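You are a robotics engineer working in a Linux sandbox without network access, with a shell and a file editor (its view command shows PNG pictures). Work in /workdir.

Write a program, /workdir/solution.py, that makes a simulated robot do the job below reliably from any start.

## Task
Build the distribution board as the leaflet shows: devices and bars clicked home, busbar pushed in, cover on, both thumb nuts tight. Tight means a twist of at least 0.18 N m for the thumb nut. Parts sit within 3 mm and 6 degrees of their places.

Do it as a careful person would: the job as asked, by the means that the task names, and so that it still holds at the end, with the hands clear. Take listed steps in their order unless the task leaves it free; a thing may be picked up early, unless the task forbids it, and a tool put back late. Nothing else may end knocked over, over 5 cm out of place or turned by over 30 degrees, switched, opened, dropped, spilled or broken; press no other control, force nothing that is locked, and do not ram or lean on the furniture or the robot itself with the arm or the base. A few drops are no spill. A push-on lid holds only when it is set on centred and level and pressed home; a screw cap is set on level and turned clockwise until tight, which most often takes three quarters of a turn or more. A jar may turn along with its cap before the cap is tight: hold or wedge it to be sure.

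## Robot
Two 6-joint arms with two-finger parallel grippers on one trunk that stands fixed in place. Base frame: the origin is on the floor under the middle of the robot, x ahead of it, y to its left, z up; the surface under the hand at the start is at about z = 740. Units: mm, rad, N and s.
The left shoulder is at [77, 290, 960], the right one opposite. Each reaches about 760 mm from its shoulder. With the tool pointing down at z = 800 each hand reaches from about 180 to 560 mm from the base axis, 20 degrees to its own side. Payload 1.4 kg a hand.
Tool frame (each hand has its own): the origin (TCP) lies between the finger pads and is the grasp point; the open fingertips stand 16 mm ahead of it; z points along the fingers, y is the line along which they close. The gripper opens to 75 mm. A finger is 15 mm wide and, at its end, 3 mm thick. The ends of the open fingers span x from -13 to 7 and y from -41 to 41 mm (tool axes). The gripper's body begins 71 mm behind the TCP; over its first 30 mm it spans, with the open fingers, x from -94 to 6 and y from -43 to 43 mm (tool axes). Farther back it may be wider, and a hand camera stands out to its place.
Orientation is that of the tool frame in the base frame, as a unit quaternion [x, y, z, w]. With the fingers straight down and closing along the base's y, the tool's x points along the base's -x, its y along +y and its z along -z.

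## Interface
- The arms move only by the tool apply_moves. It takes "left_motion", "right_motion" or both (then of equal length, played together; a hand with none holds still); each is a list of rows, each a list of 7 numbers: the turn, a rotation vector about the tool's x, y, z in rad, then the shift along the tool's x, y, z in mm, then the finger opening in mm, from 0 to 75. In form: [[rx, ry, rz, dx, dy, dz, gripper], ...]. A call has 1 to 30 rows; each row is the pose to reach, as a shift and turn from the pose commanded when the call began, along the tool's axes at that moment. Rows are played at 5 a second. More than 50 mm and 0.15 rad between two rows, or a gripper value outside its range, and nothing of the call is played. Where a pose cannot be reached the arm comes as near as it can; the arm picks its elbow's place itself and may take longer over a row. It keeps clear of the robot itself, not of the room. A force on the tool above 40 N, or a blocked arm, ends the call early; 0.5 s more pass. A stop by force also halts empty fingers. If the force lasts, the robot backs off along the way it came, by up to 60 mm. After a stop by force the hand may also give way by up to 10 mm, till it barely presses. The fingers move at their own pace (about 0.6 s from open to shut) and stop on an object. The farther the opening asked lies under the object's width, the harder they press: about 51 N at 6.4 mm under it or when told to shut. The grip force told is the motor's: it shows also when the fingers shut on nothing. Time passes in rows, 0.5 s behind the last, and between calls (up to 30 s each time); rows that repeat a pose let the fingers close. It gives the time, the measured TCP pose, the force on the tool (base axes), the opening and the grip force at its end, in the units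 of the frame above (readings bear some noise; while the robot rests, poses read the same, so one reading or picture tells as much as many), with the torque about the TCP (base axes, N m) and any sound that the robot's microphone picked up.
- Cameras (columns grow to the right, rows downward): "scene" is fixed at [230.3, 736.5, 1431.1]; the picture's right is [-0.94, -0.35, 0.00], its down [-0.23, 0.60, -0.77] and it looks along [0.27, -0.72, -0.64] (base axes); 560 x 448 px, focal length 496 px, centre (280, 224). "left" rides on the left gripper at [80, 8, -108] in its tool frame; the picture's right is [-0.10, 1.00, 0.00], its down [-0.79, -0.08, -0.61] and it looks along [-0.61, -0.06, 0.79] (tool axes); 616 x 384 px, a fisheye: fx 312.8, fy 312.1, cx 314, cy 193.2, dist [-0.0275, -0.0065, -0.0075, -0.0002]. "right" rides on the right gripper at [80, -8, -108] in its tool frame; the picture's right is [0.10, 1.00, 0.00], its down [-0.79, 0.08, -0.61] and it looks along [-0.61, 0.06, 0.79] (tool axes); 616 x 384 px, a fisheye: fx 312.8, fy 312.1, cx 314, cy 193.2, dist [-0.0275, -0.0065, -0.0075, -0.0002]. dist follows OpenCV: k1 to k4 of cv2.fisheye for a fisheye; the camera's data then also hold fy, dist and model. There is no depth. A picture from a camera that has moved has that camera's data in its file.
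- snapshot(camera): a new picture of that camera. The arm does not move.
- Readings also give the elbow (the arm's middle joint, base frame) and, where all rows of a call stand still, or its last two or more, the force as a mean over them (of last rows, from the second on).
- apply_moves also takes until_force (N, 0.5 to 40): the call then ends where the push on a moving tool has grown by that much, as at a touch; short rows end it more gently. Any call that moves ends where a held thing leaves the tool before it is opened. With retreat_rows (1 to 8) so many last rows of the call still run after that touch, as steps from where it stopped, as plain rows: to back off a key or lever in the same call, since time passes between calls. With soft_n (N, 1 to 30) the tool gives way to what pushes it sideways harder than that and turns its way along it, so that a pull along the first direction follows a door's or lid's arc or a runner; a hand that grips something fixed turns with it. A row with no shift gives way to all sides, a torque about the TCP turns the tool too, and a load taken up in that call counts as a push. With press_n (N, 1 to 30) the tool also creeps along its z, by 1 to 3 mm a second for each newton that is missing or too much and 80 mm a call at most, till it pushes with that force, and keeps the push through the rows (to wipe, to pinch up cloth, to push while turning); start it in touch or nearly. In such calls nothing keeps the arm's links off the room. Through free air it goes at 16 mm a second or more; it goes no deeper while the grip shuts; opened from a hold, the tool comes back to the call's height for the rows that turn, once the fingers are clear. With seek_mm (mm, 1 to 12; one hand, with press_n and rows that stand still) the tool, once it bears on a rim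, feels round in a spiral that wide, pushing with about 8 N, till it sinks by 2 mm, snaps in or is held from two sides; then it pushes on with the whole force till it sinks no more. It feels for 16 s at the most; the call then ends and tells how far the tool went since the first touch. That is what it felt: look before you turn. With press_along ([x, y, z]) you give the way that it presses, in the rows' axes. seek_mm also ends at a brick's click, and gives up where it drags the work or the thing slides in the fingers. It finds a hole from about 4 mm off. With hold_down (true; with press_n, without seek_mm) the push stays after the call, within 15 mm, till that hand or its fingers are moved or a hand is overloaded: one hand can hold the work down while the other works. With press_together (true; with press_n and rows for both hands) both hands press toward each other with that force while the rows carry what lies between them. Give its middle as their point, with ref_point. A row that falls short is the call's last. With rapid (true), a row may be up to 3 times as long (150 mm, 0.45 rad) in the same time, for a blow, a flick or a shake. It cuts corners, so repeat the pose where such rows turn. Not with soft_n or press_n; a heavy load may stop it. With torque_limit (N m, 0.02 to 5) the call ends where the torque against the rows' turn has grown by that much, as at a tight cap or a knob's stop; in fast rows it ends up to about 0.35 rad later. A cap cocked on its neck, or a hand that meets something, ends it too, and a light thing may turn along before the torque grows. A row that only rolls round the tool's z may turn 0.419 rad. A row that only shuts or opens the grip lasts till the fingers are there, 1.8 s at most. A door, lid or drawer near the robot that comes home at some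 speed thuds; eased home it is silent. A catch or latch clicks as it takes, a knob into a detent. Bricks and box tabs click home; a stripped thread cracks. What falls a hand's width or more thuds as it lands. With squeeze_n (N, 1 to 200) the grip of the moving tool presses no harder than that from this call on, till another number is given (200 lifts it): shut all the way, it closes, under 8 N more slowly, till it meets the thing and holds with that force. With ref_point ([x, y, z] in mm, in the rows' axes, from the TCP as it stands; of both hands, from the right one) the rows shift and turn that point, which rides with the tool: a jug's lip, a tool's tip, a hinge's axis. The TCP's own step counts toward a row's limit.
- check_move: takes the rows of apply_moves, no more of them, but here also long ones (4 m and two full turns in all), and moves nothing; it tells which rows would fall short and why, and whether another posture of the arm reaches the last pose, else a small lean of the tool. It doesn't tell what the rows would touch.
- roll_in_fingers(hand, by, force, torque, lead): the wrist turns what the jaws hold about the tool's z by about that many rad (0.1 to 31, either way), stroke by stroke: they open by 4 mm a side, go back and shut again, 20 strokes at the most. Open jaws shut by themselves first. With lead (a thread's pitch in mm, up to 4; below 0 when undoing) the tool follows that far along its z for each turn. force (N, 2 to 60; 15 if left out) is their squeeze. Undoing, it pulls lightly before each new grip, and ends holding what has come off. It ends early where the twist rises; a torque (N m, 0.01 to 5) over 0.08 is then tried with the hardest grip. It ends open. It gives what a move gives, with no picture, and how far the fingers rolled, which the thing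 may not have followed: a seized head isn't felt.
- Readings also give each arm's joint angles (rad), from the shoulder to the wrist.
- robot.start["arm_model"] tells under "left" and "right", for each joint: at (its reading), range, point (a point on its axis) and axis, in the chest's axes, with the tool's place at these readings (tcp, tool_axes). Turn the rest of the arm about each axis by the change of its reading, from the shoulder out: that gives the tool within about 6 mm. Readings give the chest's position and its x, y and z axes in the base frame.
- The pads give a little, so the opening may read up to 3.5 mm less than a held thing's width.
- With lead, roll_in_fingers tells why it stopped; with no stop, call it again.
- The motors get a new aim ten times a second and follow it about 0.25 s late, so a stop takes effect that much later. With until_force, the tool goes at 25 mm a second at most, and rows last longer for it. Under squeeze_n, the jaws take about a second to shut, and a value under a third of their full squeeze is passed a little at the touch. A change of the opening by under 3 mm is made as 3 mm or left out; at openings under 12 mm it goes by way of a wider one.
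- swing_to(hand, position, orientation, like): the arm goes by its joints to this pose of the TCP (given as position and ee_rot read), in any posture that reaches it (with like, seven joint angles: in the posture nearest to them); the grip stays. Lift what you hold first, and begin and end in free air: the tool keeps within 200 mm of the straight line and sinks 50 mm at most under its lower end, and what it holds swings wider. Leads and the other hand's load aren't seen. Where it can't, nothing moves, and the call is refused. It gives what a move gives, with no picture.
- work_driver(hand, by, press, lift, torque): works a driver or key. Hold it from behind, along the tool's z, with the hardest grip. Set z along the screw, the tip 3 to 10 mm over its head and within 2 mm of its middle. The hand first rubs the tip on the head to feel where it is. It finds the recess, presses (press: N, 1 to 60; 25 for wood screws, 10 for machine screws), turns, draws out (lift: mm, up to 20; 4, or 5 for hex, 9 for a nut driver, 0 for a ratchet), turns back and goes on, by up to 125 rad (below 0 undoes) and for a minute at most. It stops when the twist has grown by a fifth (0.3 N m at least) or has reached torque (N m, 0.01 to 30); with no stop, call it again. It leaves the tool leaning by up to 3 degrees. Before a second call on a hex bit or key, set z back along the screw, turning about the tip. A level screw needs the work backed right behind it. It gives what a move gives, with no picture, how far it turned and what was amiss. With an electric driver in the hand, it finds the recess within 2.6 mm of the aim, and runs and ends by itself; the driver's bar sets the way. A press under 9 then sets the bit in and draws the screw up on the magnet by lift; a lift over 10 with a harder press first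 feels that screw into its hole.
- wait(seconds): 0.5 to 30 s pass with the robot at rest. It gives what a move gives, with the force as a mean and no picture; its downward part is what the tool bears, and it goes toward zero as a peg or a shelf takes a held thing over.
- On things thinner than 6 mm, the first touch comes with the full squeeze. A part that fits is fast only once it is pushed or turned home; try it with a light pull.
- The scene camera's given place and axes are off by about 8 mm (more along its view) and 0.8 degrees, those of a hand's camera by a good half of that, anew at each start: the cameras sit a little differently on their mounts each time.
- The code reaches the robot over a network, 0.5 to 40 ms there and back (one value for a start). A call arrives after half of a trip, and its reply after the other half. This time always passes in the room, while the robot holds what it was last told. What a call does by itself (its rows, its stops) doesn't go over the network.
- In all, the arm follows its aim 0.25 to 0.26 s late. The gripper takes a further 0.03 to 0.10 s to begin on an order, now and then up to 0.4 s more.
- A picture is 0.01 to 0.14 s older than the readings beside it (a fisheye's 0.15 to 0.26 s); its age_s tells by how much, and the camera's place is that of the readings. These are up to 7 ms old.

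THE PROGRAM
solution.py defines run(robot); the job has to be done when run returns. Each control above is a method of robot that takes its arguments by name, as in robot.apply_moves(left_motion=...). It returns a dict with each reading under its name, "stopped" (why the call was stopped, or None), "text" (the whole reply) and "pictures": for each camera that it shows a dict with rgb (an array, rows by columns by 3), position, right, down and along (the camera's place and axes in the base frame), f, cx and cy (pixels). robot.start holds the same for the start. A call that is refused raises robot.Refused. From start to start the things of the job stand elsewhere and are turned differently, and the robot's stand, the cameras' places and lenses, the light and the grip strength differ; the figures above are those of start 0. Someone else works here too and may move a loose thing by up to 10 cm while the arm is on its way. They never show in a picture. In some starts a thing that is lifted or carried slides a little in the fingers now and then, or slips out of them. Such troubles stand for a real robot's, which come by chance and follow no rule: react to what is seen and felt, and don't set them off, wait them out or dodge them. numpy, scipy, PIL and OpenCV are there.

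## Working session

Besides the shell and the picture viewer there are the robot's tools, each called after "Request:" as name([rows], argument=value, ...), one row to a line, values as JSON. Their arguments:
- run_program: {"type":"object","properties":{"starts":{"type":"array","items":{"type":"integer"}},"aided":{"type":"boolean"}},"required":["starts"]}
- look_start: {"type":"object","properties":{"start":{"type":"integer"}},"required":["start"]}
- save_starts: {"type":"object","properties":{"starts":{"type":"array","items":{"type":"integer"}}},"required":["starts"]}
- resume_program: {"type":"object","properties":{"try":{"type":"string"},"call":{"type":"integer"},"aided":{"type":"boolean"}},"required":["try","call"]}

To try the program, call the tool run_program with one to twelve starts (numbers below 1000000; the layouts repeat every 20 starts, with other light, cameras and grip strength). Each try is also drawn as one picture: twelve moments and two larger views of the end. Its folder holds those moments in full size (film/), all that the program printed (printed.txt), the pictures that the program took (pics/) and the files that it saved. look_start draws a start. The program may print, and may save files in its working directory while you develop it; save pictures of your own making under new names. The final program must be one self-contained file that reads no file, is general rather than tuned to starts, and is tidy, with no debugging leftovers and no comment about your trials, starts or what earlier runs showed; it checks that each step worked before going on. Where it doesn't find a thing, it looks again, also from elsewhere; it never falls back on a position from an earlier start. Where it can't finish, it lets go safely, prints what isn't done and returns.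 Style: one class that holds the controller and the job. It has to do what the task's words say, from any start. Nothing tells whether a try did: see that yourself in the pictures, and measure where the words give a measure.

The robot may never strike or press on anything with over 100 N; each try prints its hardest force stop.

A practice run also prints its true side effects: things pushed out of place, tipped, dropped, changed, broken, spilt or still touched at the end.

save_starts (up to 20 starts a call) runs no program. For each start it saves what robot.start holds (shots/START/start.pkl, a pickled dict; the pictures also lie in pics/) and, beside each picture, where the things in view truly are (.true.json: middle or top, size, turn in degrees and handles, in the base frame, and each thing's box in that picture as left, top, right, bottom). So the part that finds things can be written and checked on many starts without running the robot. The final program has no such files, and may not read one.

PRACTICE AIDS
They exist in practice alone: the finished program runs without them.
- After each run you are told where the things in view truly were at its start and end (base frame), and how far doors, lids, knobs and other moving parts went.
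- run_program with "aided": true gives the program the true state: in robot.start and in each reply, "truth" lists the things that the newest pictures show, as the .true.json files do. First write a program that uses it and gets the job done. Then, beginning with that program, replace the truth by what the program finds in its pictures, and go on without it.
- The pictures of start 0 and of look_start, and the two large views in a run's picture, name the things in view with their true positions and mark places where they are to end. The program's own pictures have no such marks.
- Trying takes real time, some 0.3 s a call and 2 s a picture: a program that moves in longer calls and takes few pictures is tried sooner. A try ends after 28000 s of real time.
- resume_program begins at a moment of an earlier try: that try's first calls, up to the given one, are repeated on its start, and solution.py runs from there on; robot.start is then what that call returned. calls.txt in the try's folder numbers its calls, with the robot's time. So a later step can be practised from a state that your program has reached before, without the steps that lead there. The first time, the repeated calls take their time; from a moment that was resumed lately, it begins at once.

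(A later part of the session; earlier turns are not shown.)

```bash
cd /workdir && cat src/m_job.py src/o_plan.py
```

```text
# ---------------------------------------------------------------- the controller

DOWN = turn(Y, 180)
SKEWS = (0, -12, 12, -24, 24)  # degrees by which closing fingers may turn a part that is hard to reach
STRETCH = 138.0  # how far the aim may lie from the tool before the arm counts as blocked
FLEX = 0.8  # how far the arm bends, unseen by its readings, under a light touch
TIGHT = 0.45  # N m on a thumb nut: what is asked, and what the joints' friction may add to the reading
REGRIP = 6.0  # the cost of setting a part down and taking it anew


def aimed_cameras(target, direction, distance, spins):
    """Camera poses, at several spins, that look along a direction and show a target clear of the shut fingers."""
    ahead = unit(np.asarray(direction, float))
    across = unit(np.cross(ahead, Y if abs(ahead[1]) < 0.9 else X))
    sight = frame(np.c_[across, np.cross(ahead, across), ahead], target - distance * ahead)
    return np.array([sight @ turn(Z, spin) @ turn(X, -19) for spin in spins])


def skewed(tools, degrees):
    """Tool poses turned about the upright through their pads."""
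    turned = turn(Z, degrees) @ tools
    turned[..., :3, 3] += ((tools - turned) @ np.r_[PAD, 1])[..., :3]
    return turned


def grounded(sort, pose):
    """The nearest pose in which a part rests on the table."""
    stance = max(sort.stances, key=lambda candidate: candidate[2, :3] @ pose[2, :3])
    spin = pose[:3, :3] @ stance[:3, :3].T
    rested = turn(Z, np.degrees(np.arctan2(spin[1, 0] - spin[0, 1], spin[0, 0] + spin[1, 1]))) @ stance
    return shift(*(carry(pose, sort.middle) - carry(rested, sort.middle))[:2], TABLE_TOP) @ rested


def middle_of(part):
    return carry(part.pose, part.sort.middle)


class BoardBuilder:
    """Drives the two arms and builds the distribution board."""

    def __init__(self, robot):
        self.robot = robot
        self.reading = robot.start
        self.arms = [self.new_arm("right", -1), self.new_arm("left", 1)]
        self.board = shift(500, -50, TABLE_TOP + PLATE) @ turn(Z, -90)
        self.leaflet = (shape(box("white", (0, 150), 260, (0, 330)), spacing=500), shift(670, -70, TABLE_TOP) @ turn(Y, 25))
        self.loose = []
        self.mounted = []
        self.missing = []
        self.mishaps = []
        self.clicks = 0

    def new_arm(self, name, side):
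        start = self.robot.start
        picture = start["pictures"][name]
        arm = Record(name=name, side=side, errors=np.zeros(len(ERROR_SPREAD)), sightings=[], held=None, grip=np.eye(4),
                     chain=chain_of(start["arm_model"][name], np.array(start["chest position"])), trim=np.zeros(6),
                     opening=start[name + "_width"], lens=lens_of(picture), doubt=1.0, parked=False)
        arm.aim = self.read_pose(arm)
        axes = np.transpose([picture[key] for key in ("right", "down", "along")])
        arm.mount = inverse(arm.aim) @ frame(axes, picture["position"])
        arm.balls = hand_balls(arm.mount[:3, 3])
        return arm

    # ---- readings

    def note(self, reply):
        self.reading = {**self.reading, **reply}
        self.clicks += any(line.startswith("heard") and ("snap" in line or "click" in line) for line in reply["text"].splitlines())

    def read(self, arm, what):
        return np.array(self.reading[f"{arm.name}_{what}"], float)

    def read_pose(self, arm):
        return frame(Rotation.from_quat(self.read(arm, "ee_rot")).as_matrix(), self.read(arm, "position"))

    def angles(self, arm):
        return angles_of(arm.chain, self.read_pose(arm))

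    def tool(self, arm):
        return true_pose(arm.chain, arm.errors, self.angles(arm))

    def pose(self, arm):
        """The pose of the held part, or else of the tool."""
        return self.tool(arm) @ inverse(arm.grip)

    def posture(self, arm, pose):
        """The motor angles that give the held part, or else the tool, a pose."""
        return motor_angles(arm.chain, arm.errors, pose @ arm.grip)

    # ---- moving

    def play(self, arm, path, openings=None, **options):
        """Plays rows of motor angles; tells whether they all ran."""
        poses = tool_pose(arm.chain, np.array(path))
        openings = np.broadcast_to(arm.opening if openings is None else openings, len(poses))
        for first in range(0, len(poses), 24):
            batch = slice(first, first + 24)
            steps = untwist(inverse(arm.aim) @ poses[batch])
            rows = np.c_[steps[:, 3:], steps[:, :3], openings[batch]].tolist()
            self.note(self.robot.apply_moves(**{arm.name + "_motion": rows}, **options))
            arm.aim, arm.opening = poses[batch][-1], rows[-1][-1]
            self.log_move(arm, rows, options)  # dev
            if self.reading["stopped"] or "out of reach" in self.reading["text"]:
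                arm.aim, arm.doubt = self.read_pose(arm), 1.0
                return False
        return True

    def hold(self, arm, rows=1, opening=None):
        return self.play(arm, [angles_of(arm.chain, arm.aim)] * rows, opening)

    def rows_along(self, arm, postures, step):
        """Spaces rows along a list of postures so that the tool goes about a step per row."""
        poses = tool_pose(arm.chain, postures)
        moves = untwist(inverse(poses[:-1]) @ poses[1:])
        effort = np.maximum(np.linalg.norm(moves[:, :3], axis=1), 340 * np.linalg.norm(moves[:, 3:], axis=1)) / step
        total = np.r_[0, np.cumsum(effort + 1e-6)]
        marks = np.linspace(0, total[-1], int(total[-1]) + 2)[1:]
        return np.stack([np.interp(marks, total, column) for column in postures.T], 1)

    def aim_at(self, arm, angles, step=12.0, **options):
        return self.play(arm, self.rows_along(arm, np.linspace(angles_of(arm.chain, arm.aim), angles, 9), step), **options)

    def glide(self, arm, pose, step=12.0, **options):
        """Moves a short way, keeping the correction that the last settling found."""
        return self.aim_at(arm, self.posture(arm, pose) + arm.trim, step, **options)

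    def servo(self, arm, pose):
        """Glides to a pose, corrects the aim for the joints' friction, and returns how far off the pose was."""
        if not self.glide(arm, pose):
            return np.full(3, 99.0)
        arm.trim = np.clip(arm.trim + 0.7 * (self.posture(arm, pose) - self.angles(arm)), -0.04, 0.04)
        self.log("servo", self.pose(arm)[:3, 3] - pose[:3, 3], untwist(inverse(pose) @ self.pose(arm))[3:] * 57.3)  # dev
        return self.pose(arm)[:3, 3] - pose[:3, 3]

    def settle(self, arm, pose, tolerance, tries=6):
        """Moves a short way through free air, as closely as asked."""
        for _ in range(tries):
            miss = np.linalg.norm(self.servo(arm, pose) * (1, 1, 0.6))
            if not tolerance < miss < 50:
                break
        return miss < tolerance + 3

    def push(self, arm, pose, force, point=(0, 0, 0), step=24.0):
        """Aims for a pose, and so far beyond it that a point of what is carried exerts a force there.
        Tells whether the whole force could be had."""
        angles = self.posture(arm, pose) + arm.trim
        beyond = aim_beyond(arm.chain, arm.errors, angles, carry(inverse(arm.grip), point), np.asarray(force, float))
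        stretch = apart(*tool_pose(arm.chain, np.array([angles, angles + beyond])))[0]
        beyond *= STRETCH / max(stretch, STRETCH)
        return self.aim_at(arm, np.clip(angles + beyond, *arm.chain.limits + [[0.02], [-0.02]]), step) and stretch < STRETCH

    def furniture(self):
        return [(TABLE, np.eye(4)), (TRUNK, np.eye(4)), self.leaflet]

    def fixtures(self, mounted=None):
        return [(BOARD, self.board)] + [(part.sort.form, self.board @ part.seat) for part in mounted or self.mounted]

    def things(self, without=None, mounted=None):
        return self.fixtures(mounted) + [(part.sort.form, part.pose) for part in self.loose if part is not without]

    def obstacles(self, without=None, mounted=None):
        return solids_of(self.furniture() + self.things(without, mounted))

    def gap(self, arm, angles, solids, balls):
        """The clearance of the arm, with balls that ride on its tool, at some motor angles."""
        return min(clearance(solids, carry_balls(true_pose(arm.chain, arm.errors, angles), balls)),
                   clearance(solids, arm_balls(arm.chain, angles + arm.errors[:6])))

    def riding_balls(self, arm, openings):
        """Balls on the hand, with its fingers at some openings, and on what it holds."""
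        if not arm.held:
            return np.vstack([arm.balls] + [finger_balls(round(opening))[::3] for opening in openings])
        points = carry(inverse(arm.grip), arm.held.sort.form.points[::4])
        return np.vstack([arm.balls, finger_balls(arm.width)[::3], np.c_[points, 0 * points[:, 0]]])

    def route(self, arm, goal, opening):
        """Postures that rise, cross over what is in the way and descend, with their clearances, or None."""
        start, solids = angles_of(arm.chain, arm.aim), self.obstacles()
        balls = [self.riding_balls(arm, openings) for openings in (np.linspace(arm.opening, opening, 4), [arm.opening], [opening])]
        ends = np.array([self.gap(arm, start, solids, balls[1]), self.gap(arm, goal, solids, balls[2])])
        heights = tool_pose(arm.chain, np.array([start, goal]))[:, 2, 3]
        for margin, rise in itertools.product((18, 8) if ends[1] > 0 else (), (0, 20, 45, 75, 110, 150, 200, 260)):
            tops = [self.raised(arm, angles, heights.min() + rise - height) for angles, height in zip((start, goal), heights)]
            legs = [self.rows_along(arm, np.linspace(*leg, 21), 14) for leg in (tops, (start, tops[0]), (tops[1], goal))]
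            room = []
            for leg, riding, needed in zip(legs, balls, [margin, *np.minimum(ends - 2, margin)]):
                room.append(list(itertools.takewhile(lambda gap: gap > needed,
                                                     (self.gap(arm, angles, solids, riding) for angles in leg))))
                if len(room[-1]) < len(leg):
                    break
            else:
                return [legs[1], legs[0], legs[2]], np.concatenate([room[1], room[0], room[2]])
        self.log("NO ROUTE", ends)  # dev
        return None

    def travel(self, arm, goal, opening=None):
        """Moves to a posture, slowly where it is tight; the fingers move only where they are clear."""
        if arm.parked and not all(other.parked or self.park(other) for other in self.arms):
            return False
        opening = arm.opening if opening is None else opening
        route = self.route(arm, goal, opening)
        if route is None:
            return False
        (rising, crossing, sinking), room = route
        postures = np.vstack([angles_of(arm.chain, arm.aim), rising, crossing, sinking])
        steps = ndimage.minimum_filter1d(np.clip(2.4 * room - 10, 12, 42), 3)
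        path = self.rows_along(arm, postures, steps)
        risen, crossed = (np.abs(path - leg[-1]).sum(1).argmin() for leg in (rising, crossing))
        if opening != arm.opening:
            path = np.insert(path, [crossed] * max(0, 4 - crossed + risen), path[crossed], axis=0)
        arm.trim, arm.parked = np.zeros(6), False
        if not self.play(arm, path, np.where(np.arange(len(path)) > risen, opening, arm.opening)):
            if "robot's body" in self.reading["text"]:
                self.play(arm, [angles_of(arm.chain, shift(35) @ arm.aim)])
            return False
        self.trust_reading(arm)
        return True

    def trust_reading(self, arm):
        """A stop leaves the commanded pose unknown; it is learnt again from the mean of readings in free air."""
        arm.aim = arm.aim @ twist(arm.doubt * untwist(inverse(arm.aim) @ self.read_pose(arm)))
        arm.doubt /= 1 + arm.doubt

    def raised(self, arm, angles, rise):
        """A posture with the tool higher up, drawn in and turned as far as the joints demand."""
        if rise <= 0:
            return angles
        pose = shift(z=rise) @ tool_pose(arm.chain, angles)
        inward = unit((arm.chain.foot - pose[:3, 3]) * (1, 1, 0))
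        for drawn in range(0, 200, 5):
            higher = angles_of(arm.chain, shift(*drawn * inward) @ pose)
            if higher[2] > 0.35:
                break
        return np.clip(higher, arm.chain.limits[0] + 0.04, arm.chain.limits[1] - 0.04)

    def park(self, arm):
        rest = motor_angles(arm.chain, arm.errors, shift(250, 470 * arm.side, 980) @ DOWN)
        arm.parked = arm.parked or any(self.travel(arm, rest) for _ in range(3))
        return arm.parked

    # ---- looking

    def snap(self, arm):
        """Takes a picture with a hand's camera, once the arm has come to rest."""
        self.hold(arm)
        reply = self.robot.snapshot(camera=arm.name)
        self.note(reply)
        opening = float(self.read(arm, "width"))
        view = Record(arm=arm, lens=arm.lens, opening=opening, angles=self.angles(arm), camera=self.tool(arm) @ arm.mount,
                      smooth=cv2.GaussianBlur(reply["pictures"][arm.name]["rgb"].astype(np.float32), (0, 0), 0.6),
                      clear=gripper_mask(arm.lens, arm.mount, opening))
        self.log_view(view, reply)  # dev
        return view

    def look_at(self, arm, target, direction, distance):
        """Takes a picture of a point from a direction, or returns None where the arm cannot."""
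        tools = aimed_cameras(np.asarray(target, float), direction, distance, range(0, 360, 12)) @ inverse(arm.mount)
        postures = motor_angles(arm.chain, arm.errors, tools)
        postures = postures[slack(arm.chain, postures) > 0.08]
        solids, balls = self.obstacles(), np.vstack([arm.balls, finger_balls(0)[::3]])
        for angles in sorted(postures, key=lambda posture: np.abs(posture - self.angles(arm)).max()):
            if self.gap(arm, angles, solids, balls) > 20 and self.travel(arm, angles, 0):
                return self.snap(arm)
        return None

    def sight_board(self, view):
        """Finds the board in a view and refines the arms' calibration with it."""
        arm, best = view.arm, Record(score=0)
        guesses = [self.board] if arm.sightings else []
        for attempt in range(10):
            if attempt == len(guesses):
                guesses += [view.camera @ turn(axis, degrees) @ inverse(view.camera) @ pose
                            for pose in rough_board_poses(view)[:2]
                            for axis, degrees in ((X, 0), (X, 1), (Y, 1), (X, -1), (Y, -1))]
            best = max(best, fit_pose([view], BOARD, guesses[attempt], (14, 10, 7, 5, 3, 2, 2)), key=lambda fit: fit.score)
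            if best.score > 0.55:
                break
        self.log("board", arm.name, attempt, best.score, best.pose[:3, 3])  # dev
        if best.score < 0.5:
            return False
        spread = np.linalg.inv(best.firm) + np.linalg.inv(firmness(np.eye(4), 0.7, 0.1))
        arm.sightings.append((view.angles, inverse(view.camera) @ best.pose, np.linalg.cholesky(np.linalg.inv(spread)).T))
        self.board = calibrate(self.arms, self.board)
        return True

    def calibrate_arm(self, arm):
        """Finds the camera's place on the hand and the errors of the arm's readings."""
        outlines = []
        for opening in (75, 0):
            self.travel(arm, motor_angles(arm.chain, arm.errors, shift(300, 400 * arm.side, 950) @ DOWN), opening)
            self.hold(arm, 3)
            outlines.append(self.snap(arm))
            outlines[-1].clear = np.ones_like(outlines[-1].clear)
        nominal = arm.mount  # dev
        arm.mount, score = fit_mount(outlines, arm.mount)
        self.log("mount", arm.name, score, untwist(inverse(nominal) @ arm.mount) * [1, 1, 1, 57, 57, 57])  # dev
        for x, y, distance in ((0.5, -0.3, 350), (0.9, -0.8, 300), (0.9, 0.1, 300), (0.2, 0.4, 290), (0, -0.4, 280),
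                               (0.2, -1.0, 280)):
            view = self.look_at(arm, self.board[:3, 3], (x, y * arm.side, -1), distance)
            if view:
                self.sight_board(view)

    # ---- planning how to take a part and where to put it

    def reach_costs(self, arm, tools):
        """The cost of taking up tool poses and of leaving them upward or backward."""
        room = [slack(arm.chain, motor_angles(arm.chain, arm.errors, pose))
                for pose in (tools, shift(z=30) @ tools, tools @ shift(z=-HOVER))]
        costs = penalty(np.min(room, 0), 0.05, 0.12)
        for other, tool in self.mishaps:
            if other is arm:
                alike = (tools[..., :3, :3] * tool[:3, :3]).sum((-1, -2)) > 2.8
                costs = costs + 5 * alike * (np.linalg.norm(tools[..., :3, 3] - tool[:3, 3], axis=-1) < 50)
        return costs

    def room_cost(self, arm, tool, width, solids, spare=SPARE):
        """The cost of the nearness of other things to the hand and the arm at a grip."""
        balls = np.vstack([finger_balls(width), swept(finger_balls(min(width + spare, 75)))])
        fingers = clearance(solids, carry_balls(tool, balls), 8)
        if fingers < 1:
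            return np.inf
        body = self.gap(arm, motor_angles(arm.chain, arm.errors, tool), solids, swept(arm.balls))
        return penalty(fingers, 1, 2) + penalty(body, 4, 8)

    def holding_cost(self, arm, tool, width, solids):
        return self.reach_costs(arm, tool) + self.room_cost(arm, tool, width, solids)

    def table_cost(self, tool, width):
        """Like room_cost, on a bare table."""
        fingers, body = ((balls[:, :3] @ tool[2, :3] - balls[:, 3]).min() + tool[2, 3] - TABLE_TOP
                         for balls in (finger_balls(width), self.arms[0].balls))
        return penalty(min(fingers, 8), 1, 2) + penalty(min(body, 25), 4, 8)

    def grip_costs(self, sort, pose, solids, skew=0):
        """For each arm and each grip, the cost of holding a part so at a pose."""
        sort.grips = sort.grips or grips_of(sort)
        tools = skewed(pose @ sort.grips.poses, skew)
        costs = np.array([self.reach_costs(arm, tools) for arm in self.arms])
        costs[:, (tools[:, 2, 2] > -0.4) | (np.abs(tools[:, 2, 1]) > 0.3)] = np.inf
        for side, number in np.argwhere(np.isfinite(costs)):
            costs[side, number] += self.room_cost(self.arms[side], tools[number], sort.grips.widths[number], solids)
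        return costs

    def free_places(self, part, shunned):
        """Poses on the table, well clear of all else, in which a part may be set down, and the rough cost of each grip there."""
        sort, grips = part.sort, part.sort.grips
        radius = np.linalg.norm(sort.form.high - sort.form.low) / 2
        spots = np.array(list(itertools.product(range(280, 620, 20), range(-500, 501, 20), [TABLE_TOP + 4])), float)
        room = gaps(solids_of([self.leaflet, (TRUNK, np.eye(4))] + self.things(without=part)), spots).min(1)
        room = np.minimum(room, 600 - np.abs(spots[:, 1]))
        for other in shunned:
            room = np.minimum(room, np.linalg.norm(spots - middle_of(other), axis=1) - 100)
        merit = np.where(room > radius + 12, np.minimum(room - radius, 70) - 0.06 * np.abs(spots[:, 1]), -np.inf)
        chosen = []
        while np.isfinite(merit.max()) and len(chosen) < 14:
            chosen.append(spots[merit.argmax()])
            merit[np.linalg.norm(spots - chosen[-1], axis=1) < 75] = -np.inf
        sites = np.array([shift(x, y, TABLE_TOP) @ turn(Z, yaw) for x, y, _ in chosen for yaw in range(0, 360, 20)])
        places, costs = [], []
        for stance in sort.stances:
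            if chosen and (stance[2, 2] > 0.9 or stance[2, :3] @ part.pose[2, :3] > 0.9):
                stance = shift(*-carry(stance, sort.middle)[:2]) @ stance
                bare = np.array([self.table_cost(sites[0] @ stance @ pose, width) for pose, width in zip(grips.poses, grips.widths)])
                axes = (stance @ grips.poses)[:, 2]
                usable = np.isfinite(bare) & (axes[:, 2] < -0.4) & (np.abs(axes[:, 1]) < 0.3)
                tools = sites[:, None] @ (stance @ grips.poses[usable] @ shift(z=-15))
                places.append(sites @ stance)
                costs.append(np.full((len(sites), 2, len(bare)), np.inf))
                for side, arm in enumerate(self.arms):
                    room = slack(arm.chain, angles_of(arm.chain, tools) - arm.errors[:6])
                    costs[-1][:, side, usable] = penalty(room, 0.15, 0.2) + bare[usable]
        return (np.concatenate(places), np.concatenate(costs)) if chosen else ([], [])

    def plan(self, part, seat, aside=False, shunned=()):
        """The next move that brings a part toward its seat: an arm, a grip and maybe a place to set it down on the way."""
        sort, solids = part.sort, self.obstacles(without=part)
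        firsts = [self.grip_costs(sort, part.pose, solids)]
        if firsts[0].min() > 3:
            firsts += [self.grip_costs(sort, part.pose, solids, skew) + (skew / 10) ** 2 + np.where(sort.grips.widths > 46, np.inf, 0)
                       for skew in SKEWS[1:]]
        first = np.min(firsts, 0) + sort.grips.costs
        grips, twins = sort.grips, [seat @ twin for twin in sort.twins]
        lasts = np.array([self.grip_costs(sort, self.board @ twin, self.obstacles(part, self.mounted_before(sort, seat)))
                          for twin in twins])
        last = lasts.min(0) + 4 * (1 - grips.poses[:, :3, 2] @ sort.entry.way)
        if sort is NUT:
            stroke = np.isfinite(lasts + np.roll(lasts, 1, 0)).sum(0)
            last += 45 / (stroke + 0.1) + np.linalg.norm((grips.poses @ np.r_[self.arms[0].chain.wrist, 1])[:, :2], axis=1) / 12

        def move(costs, place=None):
            side, number = np.unravel_index(costs.argmin(), costs.shape)
            return Record(arm=self.arms[side], grip=grips.poses[number], width=grips.widths[number], place=place,
                          seat=twins[lasts[:, side, number].argmin()], cost=costs.min(), taking=first[side, number],
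                          skew=SKEWS[np.argmin([costs[side, number] for costs in firsts])])

        direct = move(first + last + (np.inf if aside else 0))
        if direct.cost <= first.min() + last.min() + REGRIP:
            return direct
        places, between = self.free_places(part, shunned)
        checked = set()
        for _ in range(300 if len(places) else 0):
            resting = (between + last + grips.costs).min((1, 2)) + REGRIP
            onward = np.minimum(last, (between + resting[:, None, None]).min(0)) + grips.costs
            totals = first + between + (between + onward).min((1, 2))[:, None, None] + REGRIP
            if totals.min() >= direct.cost:
                break
            chosen = np.unravel_index(totals.argmin(), totals.shape)
            spot = chosen[0]
            unchecked = {chosen, (spot, *np.unravel_index((between[spot] + onward).argmin(), first.shape))} - checked
            if not unchecked:
                return move(totals[spot], places[spot])
            for _, side, number in unchecked:
                arm, tool = self.arms[side], places[spot] @ grips.poses[number]
                exact = self.holding_cost(arm, tool, grips.widths[number], solids)
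                if exact > between[spot, side, number] + 1:
                    alike = (grips.poses[:, :3, :3] * grips.poses[number, :3, :3]).sum((1, 2)) > 2.95
                    between[spot, side, alike] = np.maximum(between[spot, side, alike], exact)
                between[spot, side, number] = exact
            checked |= unchecked
        return direct

    def mounted_before(self, sort, seat):
        """The parts that the board holds when it is a seat's turn."""
        count = [step[1] is seat for step in LEAFLET].index(True)
        return self.mounted + [Record(sort=sort, seat=seat) for sort, seat in LEAFLET[len(self.mounted):count]]

    def in_the_way(self, part):
        """The loose parts that must go for a part to be taken most easily."""
        costs = self.grip_costs(part.sort, part.pose, solids_of(self.furniture() + self.fixtures())) + part.sort.grips.costs
        near = [(other, solids_of([(other.sort.form, other.pose)])) for other in self.loose
                if other is not part and np.linalg.norm(middle_of(other) - middle_of(part)) < 280]
        best = Record(cost=np.inf, parts=[])
        for side, number in np.transpose(np.unravel_index(costs.argsort(None), costs.shape)):
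            if costs[side, number] >= best.cost:
                break
            tool, width = part.pose @ part.sort.grips.poses[number], part.sort.grips.widths[number]
            parts = [other for other, solids in near if self.room_cost(self.arms[side], tool, width, solids) > 2.5]
            best = min(best, Record(cost=costs[side, number] + 2 * REGRIP * len(parts), parts=parts), key=lambda way: way.cost)
        return best.parts
```

```bash
cd /workdir && cat src/p_handle.py src/q_nuts.py src/r_job.py
```

```text
    # ---- handling parts

    def best_fit(self, views, form, expected, starts, others, firm, enough):
        """Fits a shape from one start after another, till one of them shows enough of its edges."""
        best = Record(score=-1)
        for start in starts:
            best = max(best, fit_pose(views, form, start, (14, 10, 7, 5, 3, 2), others, firm, expected), key=lambda fit: fit.score)
            if best.score > enough:
                break
        return best

    def refit(self, part, views):
        """Fits a loose part to some views; one that rests on the table is kept level with it."""
        pose = grounded(part.sort, part.pose)
        resting = np.less(apart(pose, part.pose), (5, 8)).all()
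        pose = pose if resting else part.pose
        spreads = ((15, 15, 1.5), (0.3, 0.3, 10)) if resting else (6, 5)
        firm = firmness(inverse(pose) @ shift(*carry(pose, part.sort.middle)), *spreads)
        starts = [shift(x, y) @ pose for x, y in itertools.product((0, -8, 8), repeat=2)]
        return self.best_fit(views, part.sort.form, pose, starts, self.things(without=part), firm, 0.55)

    def check_grip(self, view):
        """Finds how the part sits in the fingers."""
        arm = view.arm
        slides = [np.eye(4), shift(z=6), shift(x=6), shift(x=-6)] + [turn(Y, degrees) for degrees in (-10, 10, -22, 22)]
        starts = [self.tool(arm) @ shift(*PAD) @ slide @ shift(*-PAD) @ inverse(arm.grip) for slide in slides]
        firm = firmness(arm.grip @ shift(*PAD), (4, 0.4, 4), (1, 6, 1))
        fit = self.best_fit([view], arm.held.sort.form, starts[0], starts, self.things(), firm, 0.5)
        self.log("grip", fit.score, fit.count, untwist(inverse(arm.grip) @ inverse(fit.pose) @ self.tool(arm)) * [1, 1, 1, 57, 57, 57])  # dev
        arm.grip = inverse(fit.pose) @ self.tool(arm)

    def holding(self, arm):
        """Tells whether a hand still holds its part; if not, that part counts as lost."""
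        if arm.held and not -5 < self.read(arm, "width") - arm.width < 2.5:
            self.log("LOST", arm.held.sort.name, self.read(arm, "width"), arm.width)  # dev
            part, tool = arm.held, self.tool(arm)
            self.let_go(arm)
            self.lose(part)
            self.mishaps.append((arm, tool))
        return arm.held is not None

    def lose(self, part):
        self.loose = [other for other in self.loose if other is not part]
        self.missing.append(part)

    def pick(self, part, move):
        """Takes a loose part; tells whether it is held."""
        arm = move.arm
        planned = skewed(part.pose @ move.grip, move.skew)
        if not self.travel(arm, self.posture(arm, planned @ shift(z=-HOVER)), min(move.width + SPARE, 75)):
            self.mishaps.append((arm, planned))
            return False
        fit = self.refit(part, [self.snap(arm)])
        self.log("refit", part.sort.name, fit.score, fit.count, fit.pose[:3, 3] - part.pose[:3, 3], apart(fit.pose, part.pose)[1])  # dev
        if fit.score < 0.3:
            self.mishaps.append((arm, planned))
            self.lose(part)
            return False
        part.pose = fit.pose
        tool = skewed(part.pose @ move.grip, move.skew)
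        cost = self.holding_cost(arm, tool, move.width, self.obstacles(without=part))
        if cost > move.taking + 3 or np.greater(apart(tool, planned), (16, 10)).any():
            self.log("REPLAN", cost, move.taking)  # dev
            return False
        arrived = (self.settle(arm, tool @ shift(z=-22), 1.6) and np.linalg.norm(self.servo(arm, tool @ shift(z=-8))) < 9
                   and self.settle(arm, tool, 1.2, tries=3))
        if not arrived:
            self.log("BLOCKED PICK")  # dev
            self.mishaps.append((arm, planned))
            self.glide(arm, tool @ shift(z=-HOVER))
            return False
        off = untwist(inverse(tool) @ self.tool(arm))
        self.hold(arm, 2, 0)
        self.hold(arm, 2)
        arm.held, arm.grip, arm.width = part, move.grip @ twist(off * (1, 0, 1, 0, 1, 0)), move.width
        self.loose = [other for other in self.loose if other is not part]
        if self.holding(arm):
            self.glide(arm, shift(z=18) @ self.pose(arm))
        return self.holding(arm)

    def let_go(self, arm):
        """Eases off, opens the fingers and draws them back."""
        part, arm.held = arm.held, None
        part.pose, arm.grip = self.pose(arm), np.eye(4)
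        self.aim_at(arm, self.angles(arm) + 0.5 * arm.trim, 25.0)
        tool = self.tool(arm)
        self.hold(arm, 2, min(max(arm.width, self.read(arm, "width")) + SPARE, 75))
        self.glide(arm, tool @ shift(z=-HOVER), 14.0)

    def set_down(self, arm, place):
        """Stands the held part on the table; tells whether the hand is free."""
        part = arm.held
        arrived = self.travel(arm, self.posture(arm, shift(z=20) @ place))
        if self.holding(arm) and arrived:
            self.check_grip(self.snap(arm))
        if not (arm.held and arrived and np.isfinite(self.holding_cost(arm, shift(z=4) @ place @ arm.grip, arm.width, self.obstacles()))):
            self.mishaps.append((arm, place @ arm.grip))
            return arm.held is None
        self.settle(arm, shift(z=7) @ place, 2.0)
        self.push(arm, shift(z=-2) @ place, -3 * Z)
        self.log("down", untwist(inverse(place) @ self.pose(arm)) * [1, 1, 1, 57, 57, 57])  # dev
        if self.holding(arm):
            self.let_go(arm)
            self.loose.append(part)
            part.pose = grounded(part.sort, part.pose)
            if apart(part.pose, place)[1] > 15:
                self.lose(part)
        return True

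    def put_back(self, arm):
        """Sets the held part down wherever that is easiest, tilted if it has turned too far in the fingers."""
        part, solids = arm.held, self.obstacles()
        level = self.free_places(part, ())[0]
        tilted = DOWN @ inverse(arm.grip)
        tilted = shift(*-carry(tilted, part.sort.middle)[:2], -carry(tilted, part.sort.form.corners)[..., 2].min()) @ tilted
        places = np.concatenate([level, [shift(*carry(place, part.sort.middle)[:2], TABLE_TOP) @ turn(Z, 40 * k) @ tilted
                                         for k, place in enumerate(level)]])
        tools = places @ arm.grip
        costs = (self.reach_costs(arm, tools) + np.linalg.norm(tools[:, :3, 3] - self.tool(arm)[:3, 3], axis=1) / 200
                 + np.repeat((0, 15), len(level)) + [self.table_cost(tool, arm.width) for tool in tools])
        options = [(costs[k] + self.room_cost(arm, tools[k], arm.width, solids), k) for k in costs.argsort()[:80]]
        return any(self.set_down(arm, places[k]) for cost, k in sorted(options)[:2] if np.isfinite(cost))

    # ---- fitting parts

    def sight_assembly(self, view, others):
        """The pose of the board as one view finds it, which is the most exact for that hand near that place."""
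        form = joined([(BOARD, np.eye(4))] + [(part.sort.form, part.seat) for part in self.mounted])
        others = others + [(part.sort.form, part.pose) for part in self.loose]
        fit = fit_pose([view], form, self.board, (10, 7, 5, 3, 2, 2), others, firmness(np.eye(4), 2.5, 0.3), self.board)
        self.log("local board", fit.score, fit.count, untwist(inverse(self.board) @ fit.pose) * [1, 1, 1, 57, 57, 57])  # dev
        return fit.pose

    def before(self, sort, seat, distance, aside=0.0):
        """The pose on the board of a part that is on its way into a seat."""
        return shift(*aside * sort.entry.aside - distance * sort.entry.way) @ seat

    def stand_by(self, arm, seat):
        """The posture in which a held part waits near its seat for the last look."""
        sort, solids, balls = arm.held.sort, self.obstacles(), self.riding_balls(arm, ())
        postures = [self.posture(arm, self.board @ self.before(sort, seat, sort.entry.lead + extra, aside))
                    for extra, aside in ((5, 14), (5, 9), (17, 14), (17, 9), (32, 9))]
        return max(postures, key=lambda angles: min(self.gap(arm, angles, solids, balls), 9, 200 * slack(arm.chain, angles)))

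    def ease_in(self, arm, board, seat):
        """Creeps up to a seat, and enters it only once the part is in line."""
        sort = arm.held.sort
        way, depth = board[:3, :3] @ sort.entry.way, sort.entry.depth
        self.settle(arm, board @ self.before(sort, seat, sort.entry.lead, 5), 1.5, tries=4)
        for distance in np.arange(sort.entry.lead - 5, depth + 7, -5):
            self.servo(arm, board @ self.before(sort, seat, distance, 5))
        distance = depth + 6.0
        while distance > depth - 4:
            miss = self.servo(arm, board @ self.before(sort, seat, distance, 0.3))
            distance -= 2.2 if np.linalg.norm(np.cross(miss, way)) < 0.9 or distance < depth + 1 else 0.6
        for distance in np.arange(distance - 2, 0, -5):
            self.servo(arm, board @ self.before(sort, seat, distance))

    def drive(self, arm, pose, way, forces, point=(0, 0, 0)):
        """Pushes harder and harder till something clicks, then eases off; tells whether it did."""
        clicks = self.clicks
        for force in forces:
            whole = self.push(arm, pose, force * way, point)
            self.log("PUSH", force, untwist(inverse(pose) @ self.pose(arm)) * [1, 1, 1, 57, 57, 57])  # dev
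            if self.clicks > clicks or not whole:
                break
        self.push(arm, pose, 2 * way, point)
        return self.clicks > clicks

    def inspect(self, arm, part, seat):
        """Looks at a part that should be in its seat; tells whether it is, and the board's pose."""
        view = self.snap(arm)
        board = self.sight_assembly(view, [(part.sort.form, self.board @ seat)])
        others = [(form, board @ inverse(self.board) @ pose) for form, pose in self.fixtures()]
        starts = [board @ self.before(part.sort, seat, distance) for distance in (0, 5, part.sort.entry.depth)]
        fit = self.best_fit([view], part.sort.form, starts[0], starts, others, firmness(np.eye(4), 4, 3), 0.5)
        self.log("INSPECT", part.sort.name, fit.score, fit.count, untwist(inverse(board @ seat) @ fit.pose) * [1, 1, 1, 57, 57, 57])  # dev
        part.pose = self.board @ inverse(board) @ fit.pose
        return fit.score > 0.25 and np.less(apart(fit.pose, board @ seat), (3.2, 5)).all(), board

    def press_home(self, part, seat, board):
        """Presses a part that lies in its seat with shut fingers; tells whether it clicked."""
        way, spot = board[:3, :3] @ part.sort.entry.way, carry(board @ seat, part.sort.entry.button)
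        tools = np.array([shift(*spot) @ turn(Z, heading) @ turn(Y, lean) @ turn(Z, roll - heading) @ DOWN @ shift(*-TIP)
                          for lean in range(0, 60, 5) for heading in range(0, 360, 15) for roll in range(0, 360, 15)])
        slant = tools[:, :3, 2] @ way
        costs = np.array([self.reach_costs(arm, tools) + np.where(slant > 0.6, 25 * (1 - slant), np.inf) for arm in self.arms])
        solids = solids_of(self.furniture() + self.things() + [(part.sort.form, self.board @ seat)])
        back, best = shift(*-5 * way), Record(cost=np.inf)
        for side, number in np.transpose(np.unravel_index(costs.argsort(None)[:1500], costs.shape)):
            if costs[side, number] >= best.cost - 0.5:
                break
            arm, tool = self.arms[side], self.board @ inverse(board) @ back @ tools[number]
            cost = costs[side, number] + self.room_cost(arm, tool, 0, solids, spare=0)
            best = min(best, Record(cost=cost, arm=arm, tool=tools[number]), key=lambda option: option.cost)
        self.log("PRESS", best.cost, best.cost < 99 and (best.arm.name, best.tool[:3, 2]))  # dev
        if not np.isfinite(best.cost):
            return False
        arm, tool = best.arm, best.tool
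        self.loose.append(part)
        away = shift(*-14 * way) @ tool @ shift(z=-10)
        arrived = self.travel(arm, self.posture(arm, away), 0)
        self.loose.pop()
        if not arrived:
            self.mishaps.append((arm, tool))
            return False
        tool = self.sight_assembly(self.snap(arm), [(part.sort.form, part.pose)]) @ inverse(board) @ tool
        self.settle(arm, back @ tool, 1.0)
        self.servo(arm, tool)
        clicked = self.drive(arm, tool, unit(2 * way + tool[:3, 2]), (6, 14, 20, 24, 28, 32), TIP)
        self.glide(arm, away)
        return clicked

    def push_in(self, arm, board, seat):
        """Pushes the held part into a seat, and tells whether it is home; one that sticks is drawn back."""
        part, sort = arm.held, arm.held.sort
        self.ease_in(arm, board, seat)
        way = board[:3, :3] @ sort.entry.way
        self.push(arm, board @ seat, 5 * way)
        short = (board @ seat - self.pose(arm))[:3, 3] @ way
        self.log("SHORT", short)  # dev
        self.checkpoint("in", arm=arm, seat=seat, board=board)  # dev
        forces = (9,) if sort.entry.button is None else (10, 15, 19, 23, 27)
        clicked = short < 7 and self.drive(arm, board @ seat, way, forces)
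        short = (board @ seat - self.pose(arm))[:3, 3] @ way
        self.log("SHORT", short, clicked)  # dev
        if not self.holding(arm):
            return False
        if not clicked and short > 3.5:
            self.glide(arm, board @ self.before(sort, seat, sort.entry.lead + 5, 2))
            return False
        self.let_go(arm)
        placed, board = self.inspect(arm, part, seat)
        if clicked or placed and (sort.entry.button is None or any(self.press_home(part, seat, board) for _ in range(2))):
            return True
        self.loose.append(part)
        return False

    def install(self, arm, seat):
        """Brings the held part into a seat, in up to three goes."""
        part = arm.held
        for _ in range(3):
            if not (arm.held and self.travel(arm, self.stand_by(arm, seat)) and self.holding(arm)):
                break
            view = self.snap(arm)
            self.check_grip(view)
            board = self.sight_assembly(view, [(part.sort.form, self.pose(arm))])
            hand = carry_balls(self.board @ seat @ arm.grip, np.vstack([arm.balls, finger_balls(arm.width)]))
            if clearance(self.obstacles(), hand) < -1.5:
                self.log("GRIP WONT DO")  # dev
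                break
            if self.screw_on(arm, board @ seat) if part.sort is NUT else self.push_in(arm, board, seat):
                part.seat = seat
                self.mounted.append(part)
                return
        self.mishaps.append((arm, self.board @ seat @ arm.grip))
    # ---- thumb nuts

    def find_stud(self, arm, seat):
        """Feels the held nut onto its stud; tells whether it sank.

        The camera errs mostly along its line of sight, so the height of a first touch also tells the error sideways."""
        sight = inverse(seat)[:3, :3] @ (seat[:3, 3] + STUD_TOP * Z - (self.tool(arm) @ arm.mount)[:3, 3])
        slant = sight[:2] / sight[2]

        def place():
            return (inverse(seat) @ self.pose(arm))[:3, 3]

        def touch(spot, height):
            self.settle(arm, seat @ shift(*spot, height + 6), 0.9, tries=5)
            self.servo(arm, seat @ shift(*spot, height + 2))
            self.push(arm, seat @ shift(*spot, height - 3), -2 * Z)
            return place()[2]

        top = touch(2.5 * unit(slant)[::-1] * (1, -1), STUD_TOP)
        centre = slant * (top + FLEX - STUD_TOP)
        self.log("NUT top", top, centre)  # dev
        for attempt in range(4 if abs(top - STUD_TOP) < 8 else 0):
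            self.glide(arm, seat @ shift(*place()[:2], top + 7))
            touch(centre, top)
            drag = 1.0
            for count in range(10 + 5 * attempt):
                miss = place() - (*centre, top)
                self.log("  chord", count, miss, drag)  # dev
                if miss[2] < -1.8 or np.linalg.norm(miss[:2]) > 5.5:
                    break
                spot = centre + min(1.2 + 0.25 * count, 3.5) * np.array([np.cos(2.4 * count), np.sin(2.4 * count)])
                way = unit(spot - place()[:2])
                self.push(arm, seat @ shift(*spot, top), seat[:3, :3] @ np.r_[drag * way, -2.5], step=6.0)
                drag = np.clip(drag + 0.25 * (spot - place()[:2]) @ way, 0, 4.5)
            self.push(arm, seat @ shift(*place()[:2], top - 6), -4 * Z)
            if 4.5 < top - place()[2] < 9:
                self.push(arm, self.pose(arm), -Z)
                return True
        return False

    def stroke_ends(self, arm, seat):
        """How far, in degrees, the hand may turn about a stud: counterclockwise and clockwise."""
        solids = self.obstacles()

        def free(degrees):
            tool = seat @ turn(Z, degrees) @ arm.grip
            return (slack(arm.chain, motor_angles(arm.chain, arm.errors, tool)) > 0.06
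                    and np.isfinite(self.room_cost(arm, tool, arm.width, solids)))

        return [[0, *itertools.takewhile(free, range(0, 48 * step, step))][-1] for step in (5, -5)]

    def sweep(self, arm, seat, start, end, force=0):
        """Rows that turn the hand about a stud, bearing down on it."""
        rows = [self.posture(arm, seat @ turn(Z, degrees)) for degrees in np.linspace(start, end, int(abs(end - start) / 7.5) + 2)]
        return [angles + aim_beyond(arm.chain, arm.errors, angles, inverse(arm.grip)[:3, 3], -force * Z) for angles in rows]

    def screw_on(self, arm, seat):
        """Puts the held nut on its stud and turns it down, stroke by stroke; tells whether it is tight."""
        part = arm.held
        if not self.find_stud(arm, seat):
            self.glide(arm, shift(z=18) @ self.pose(arm))
            return False
        found = inverse(seat) @ self.tool(arm)
        arm.grip = centred = frame(arm.grip[:3, :3], (0, 0, 12)) @ shift(*-PAD)
        start, end = self.stroke_ends(arm, seat)
        start -= (start - end) % 45 * (start - end > 45)
        arm.grip, spin, turned, torque = found, 0, 0, 0
        self.log("NUT ends", start, end)  # dev
        while torque < TIGHT and turned < 9 * 360 and start - end > 15 and self.holding(arm):
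            if spin > end:
                step = min(spin - end, 3 if torque > 0.22 else 10 if turned > 5.5 * 360 else 52)
                self.play(arm, self.sweep(arm, seat, spin, spin - step, 3)[1:], 0)
                spin, turned, torque = spin - step, turned + step, self.read(arm, "ft_torque")[2]
                self.log("NUT step", turned, spin, untwist(inverse(seat @ turn(Z, spin)) @ self.pose(arm))[[0,1,2,5]] * [1,1,1,57.3], torque, self.read(arm, "width"), self.probe(arm, seat))  # dev
            else:
                rest = self.sweep(arm, seat, end, end)
                arm.grip, spin = centred, start
                back = self.sweep(arm, seat, end, start)
                self.play(arm, rest + back[:1] + back + back[-1:] * 4, [0] * 2 + [arm.width + SPARE] * (len(back) + 2) + [0] * 3)
        if arm.held:
            self.let_go(arm)
            if torque < TIGHT:
                self.lose(part)
        return torque >= TIGHT
    # ---- the job

    def seat_of(self, part):
        return next(seat for sort, seat in LEAFLET[len(self.mounted):] if sort is part.sort)

    def advance(self, part, aside=False, shunned=()):
        """Makes one move that brings a part nearer to its seat; tells whether there was any to make."""
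        move = self.plan(part, self.seat_of(part), aside, shunned)
        if not move.taking < 8 and len(shunned) < 2:
            for other in self.in_the_way(part):
                if not any(other is spared for spared in shunned) and self.advance(other, True, (*shunned, part)):
                    return True
        if not np.isfinite(move.cost):
            self.log("NONE", part.sort.name)  # dev
            return False
        self.log_plan(part, move)  # dev
        if self.pick(part, move):
            if move.place is None:
                self.install(move.arm, move.seat)
            else:
                self.set_down(move.arm, move.place)
        return True

    def next_part(self):
        """The part to deal with now: one that the growing assembly would hide, or else the leaflet's next."""
        for part in self.loose:
            if not part.cleared:
                later = self.fixtures(self.mounted_before(part.sort, self.seat_of(part)))
                if self.grip_costs(part.sort, part.pose, solids_of(self.furniture() + later)).min() > 4:
                    return part, True
                part.cleared = True
        wanted = [part for part in self.loose if part.sort is LEAFLET[len(self.mounted)][0]]
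        solids = self.obstacles
        return min(wanted, key=lambda part: self.grip_costs(part.sort, part.pose, solids(part)).min(), default=None), False

    def build(self):
        tries = 0
        while len(self.mounted) < len(LEAFLET) and tries < 16:
            count = len(self.mounted)
            self.checkpoint("step")  # dev
            if not all(any(self.put_back(arm) for _ in range(3)) for arm in self.arms if arm.held):
                break
            self.find_missing()
            part, early = self.next_part()
            if part is None:
                break
            if early:
                self.log("EARLY", part.sort.name)  # dev
                pose = part.pose
                part.cleared = not self.advance(part, True) or apart(pose, part.pose)[0] > 50
            elif not self.advance(part):
                break
            tries = tries + 1 if len(self.mounted) == count else 0
```

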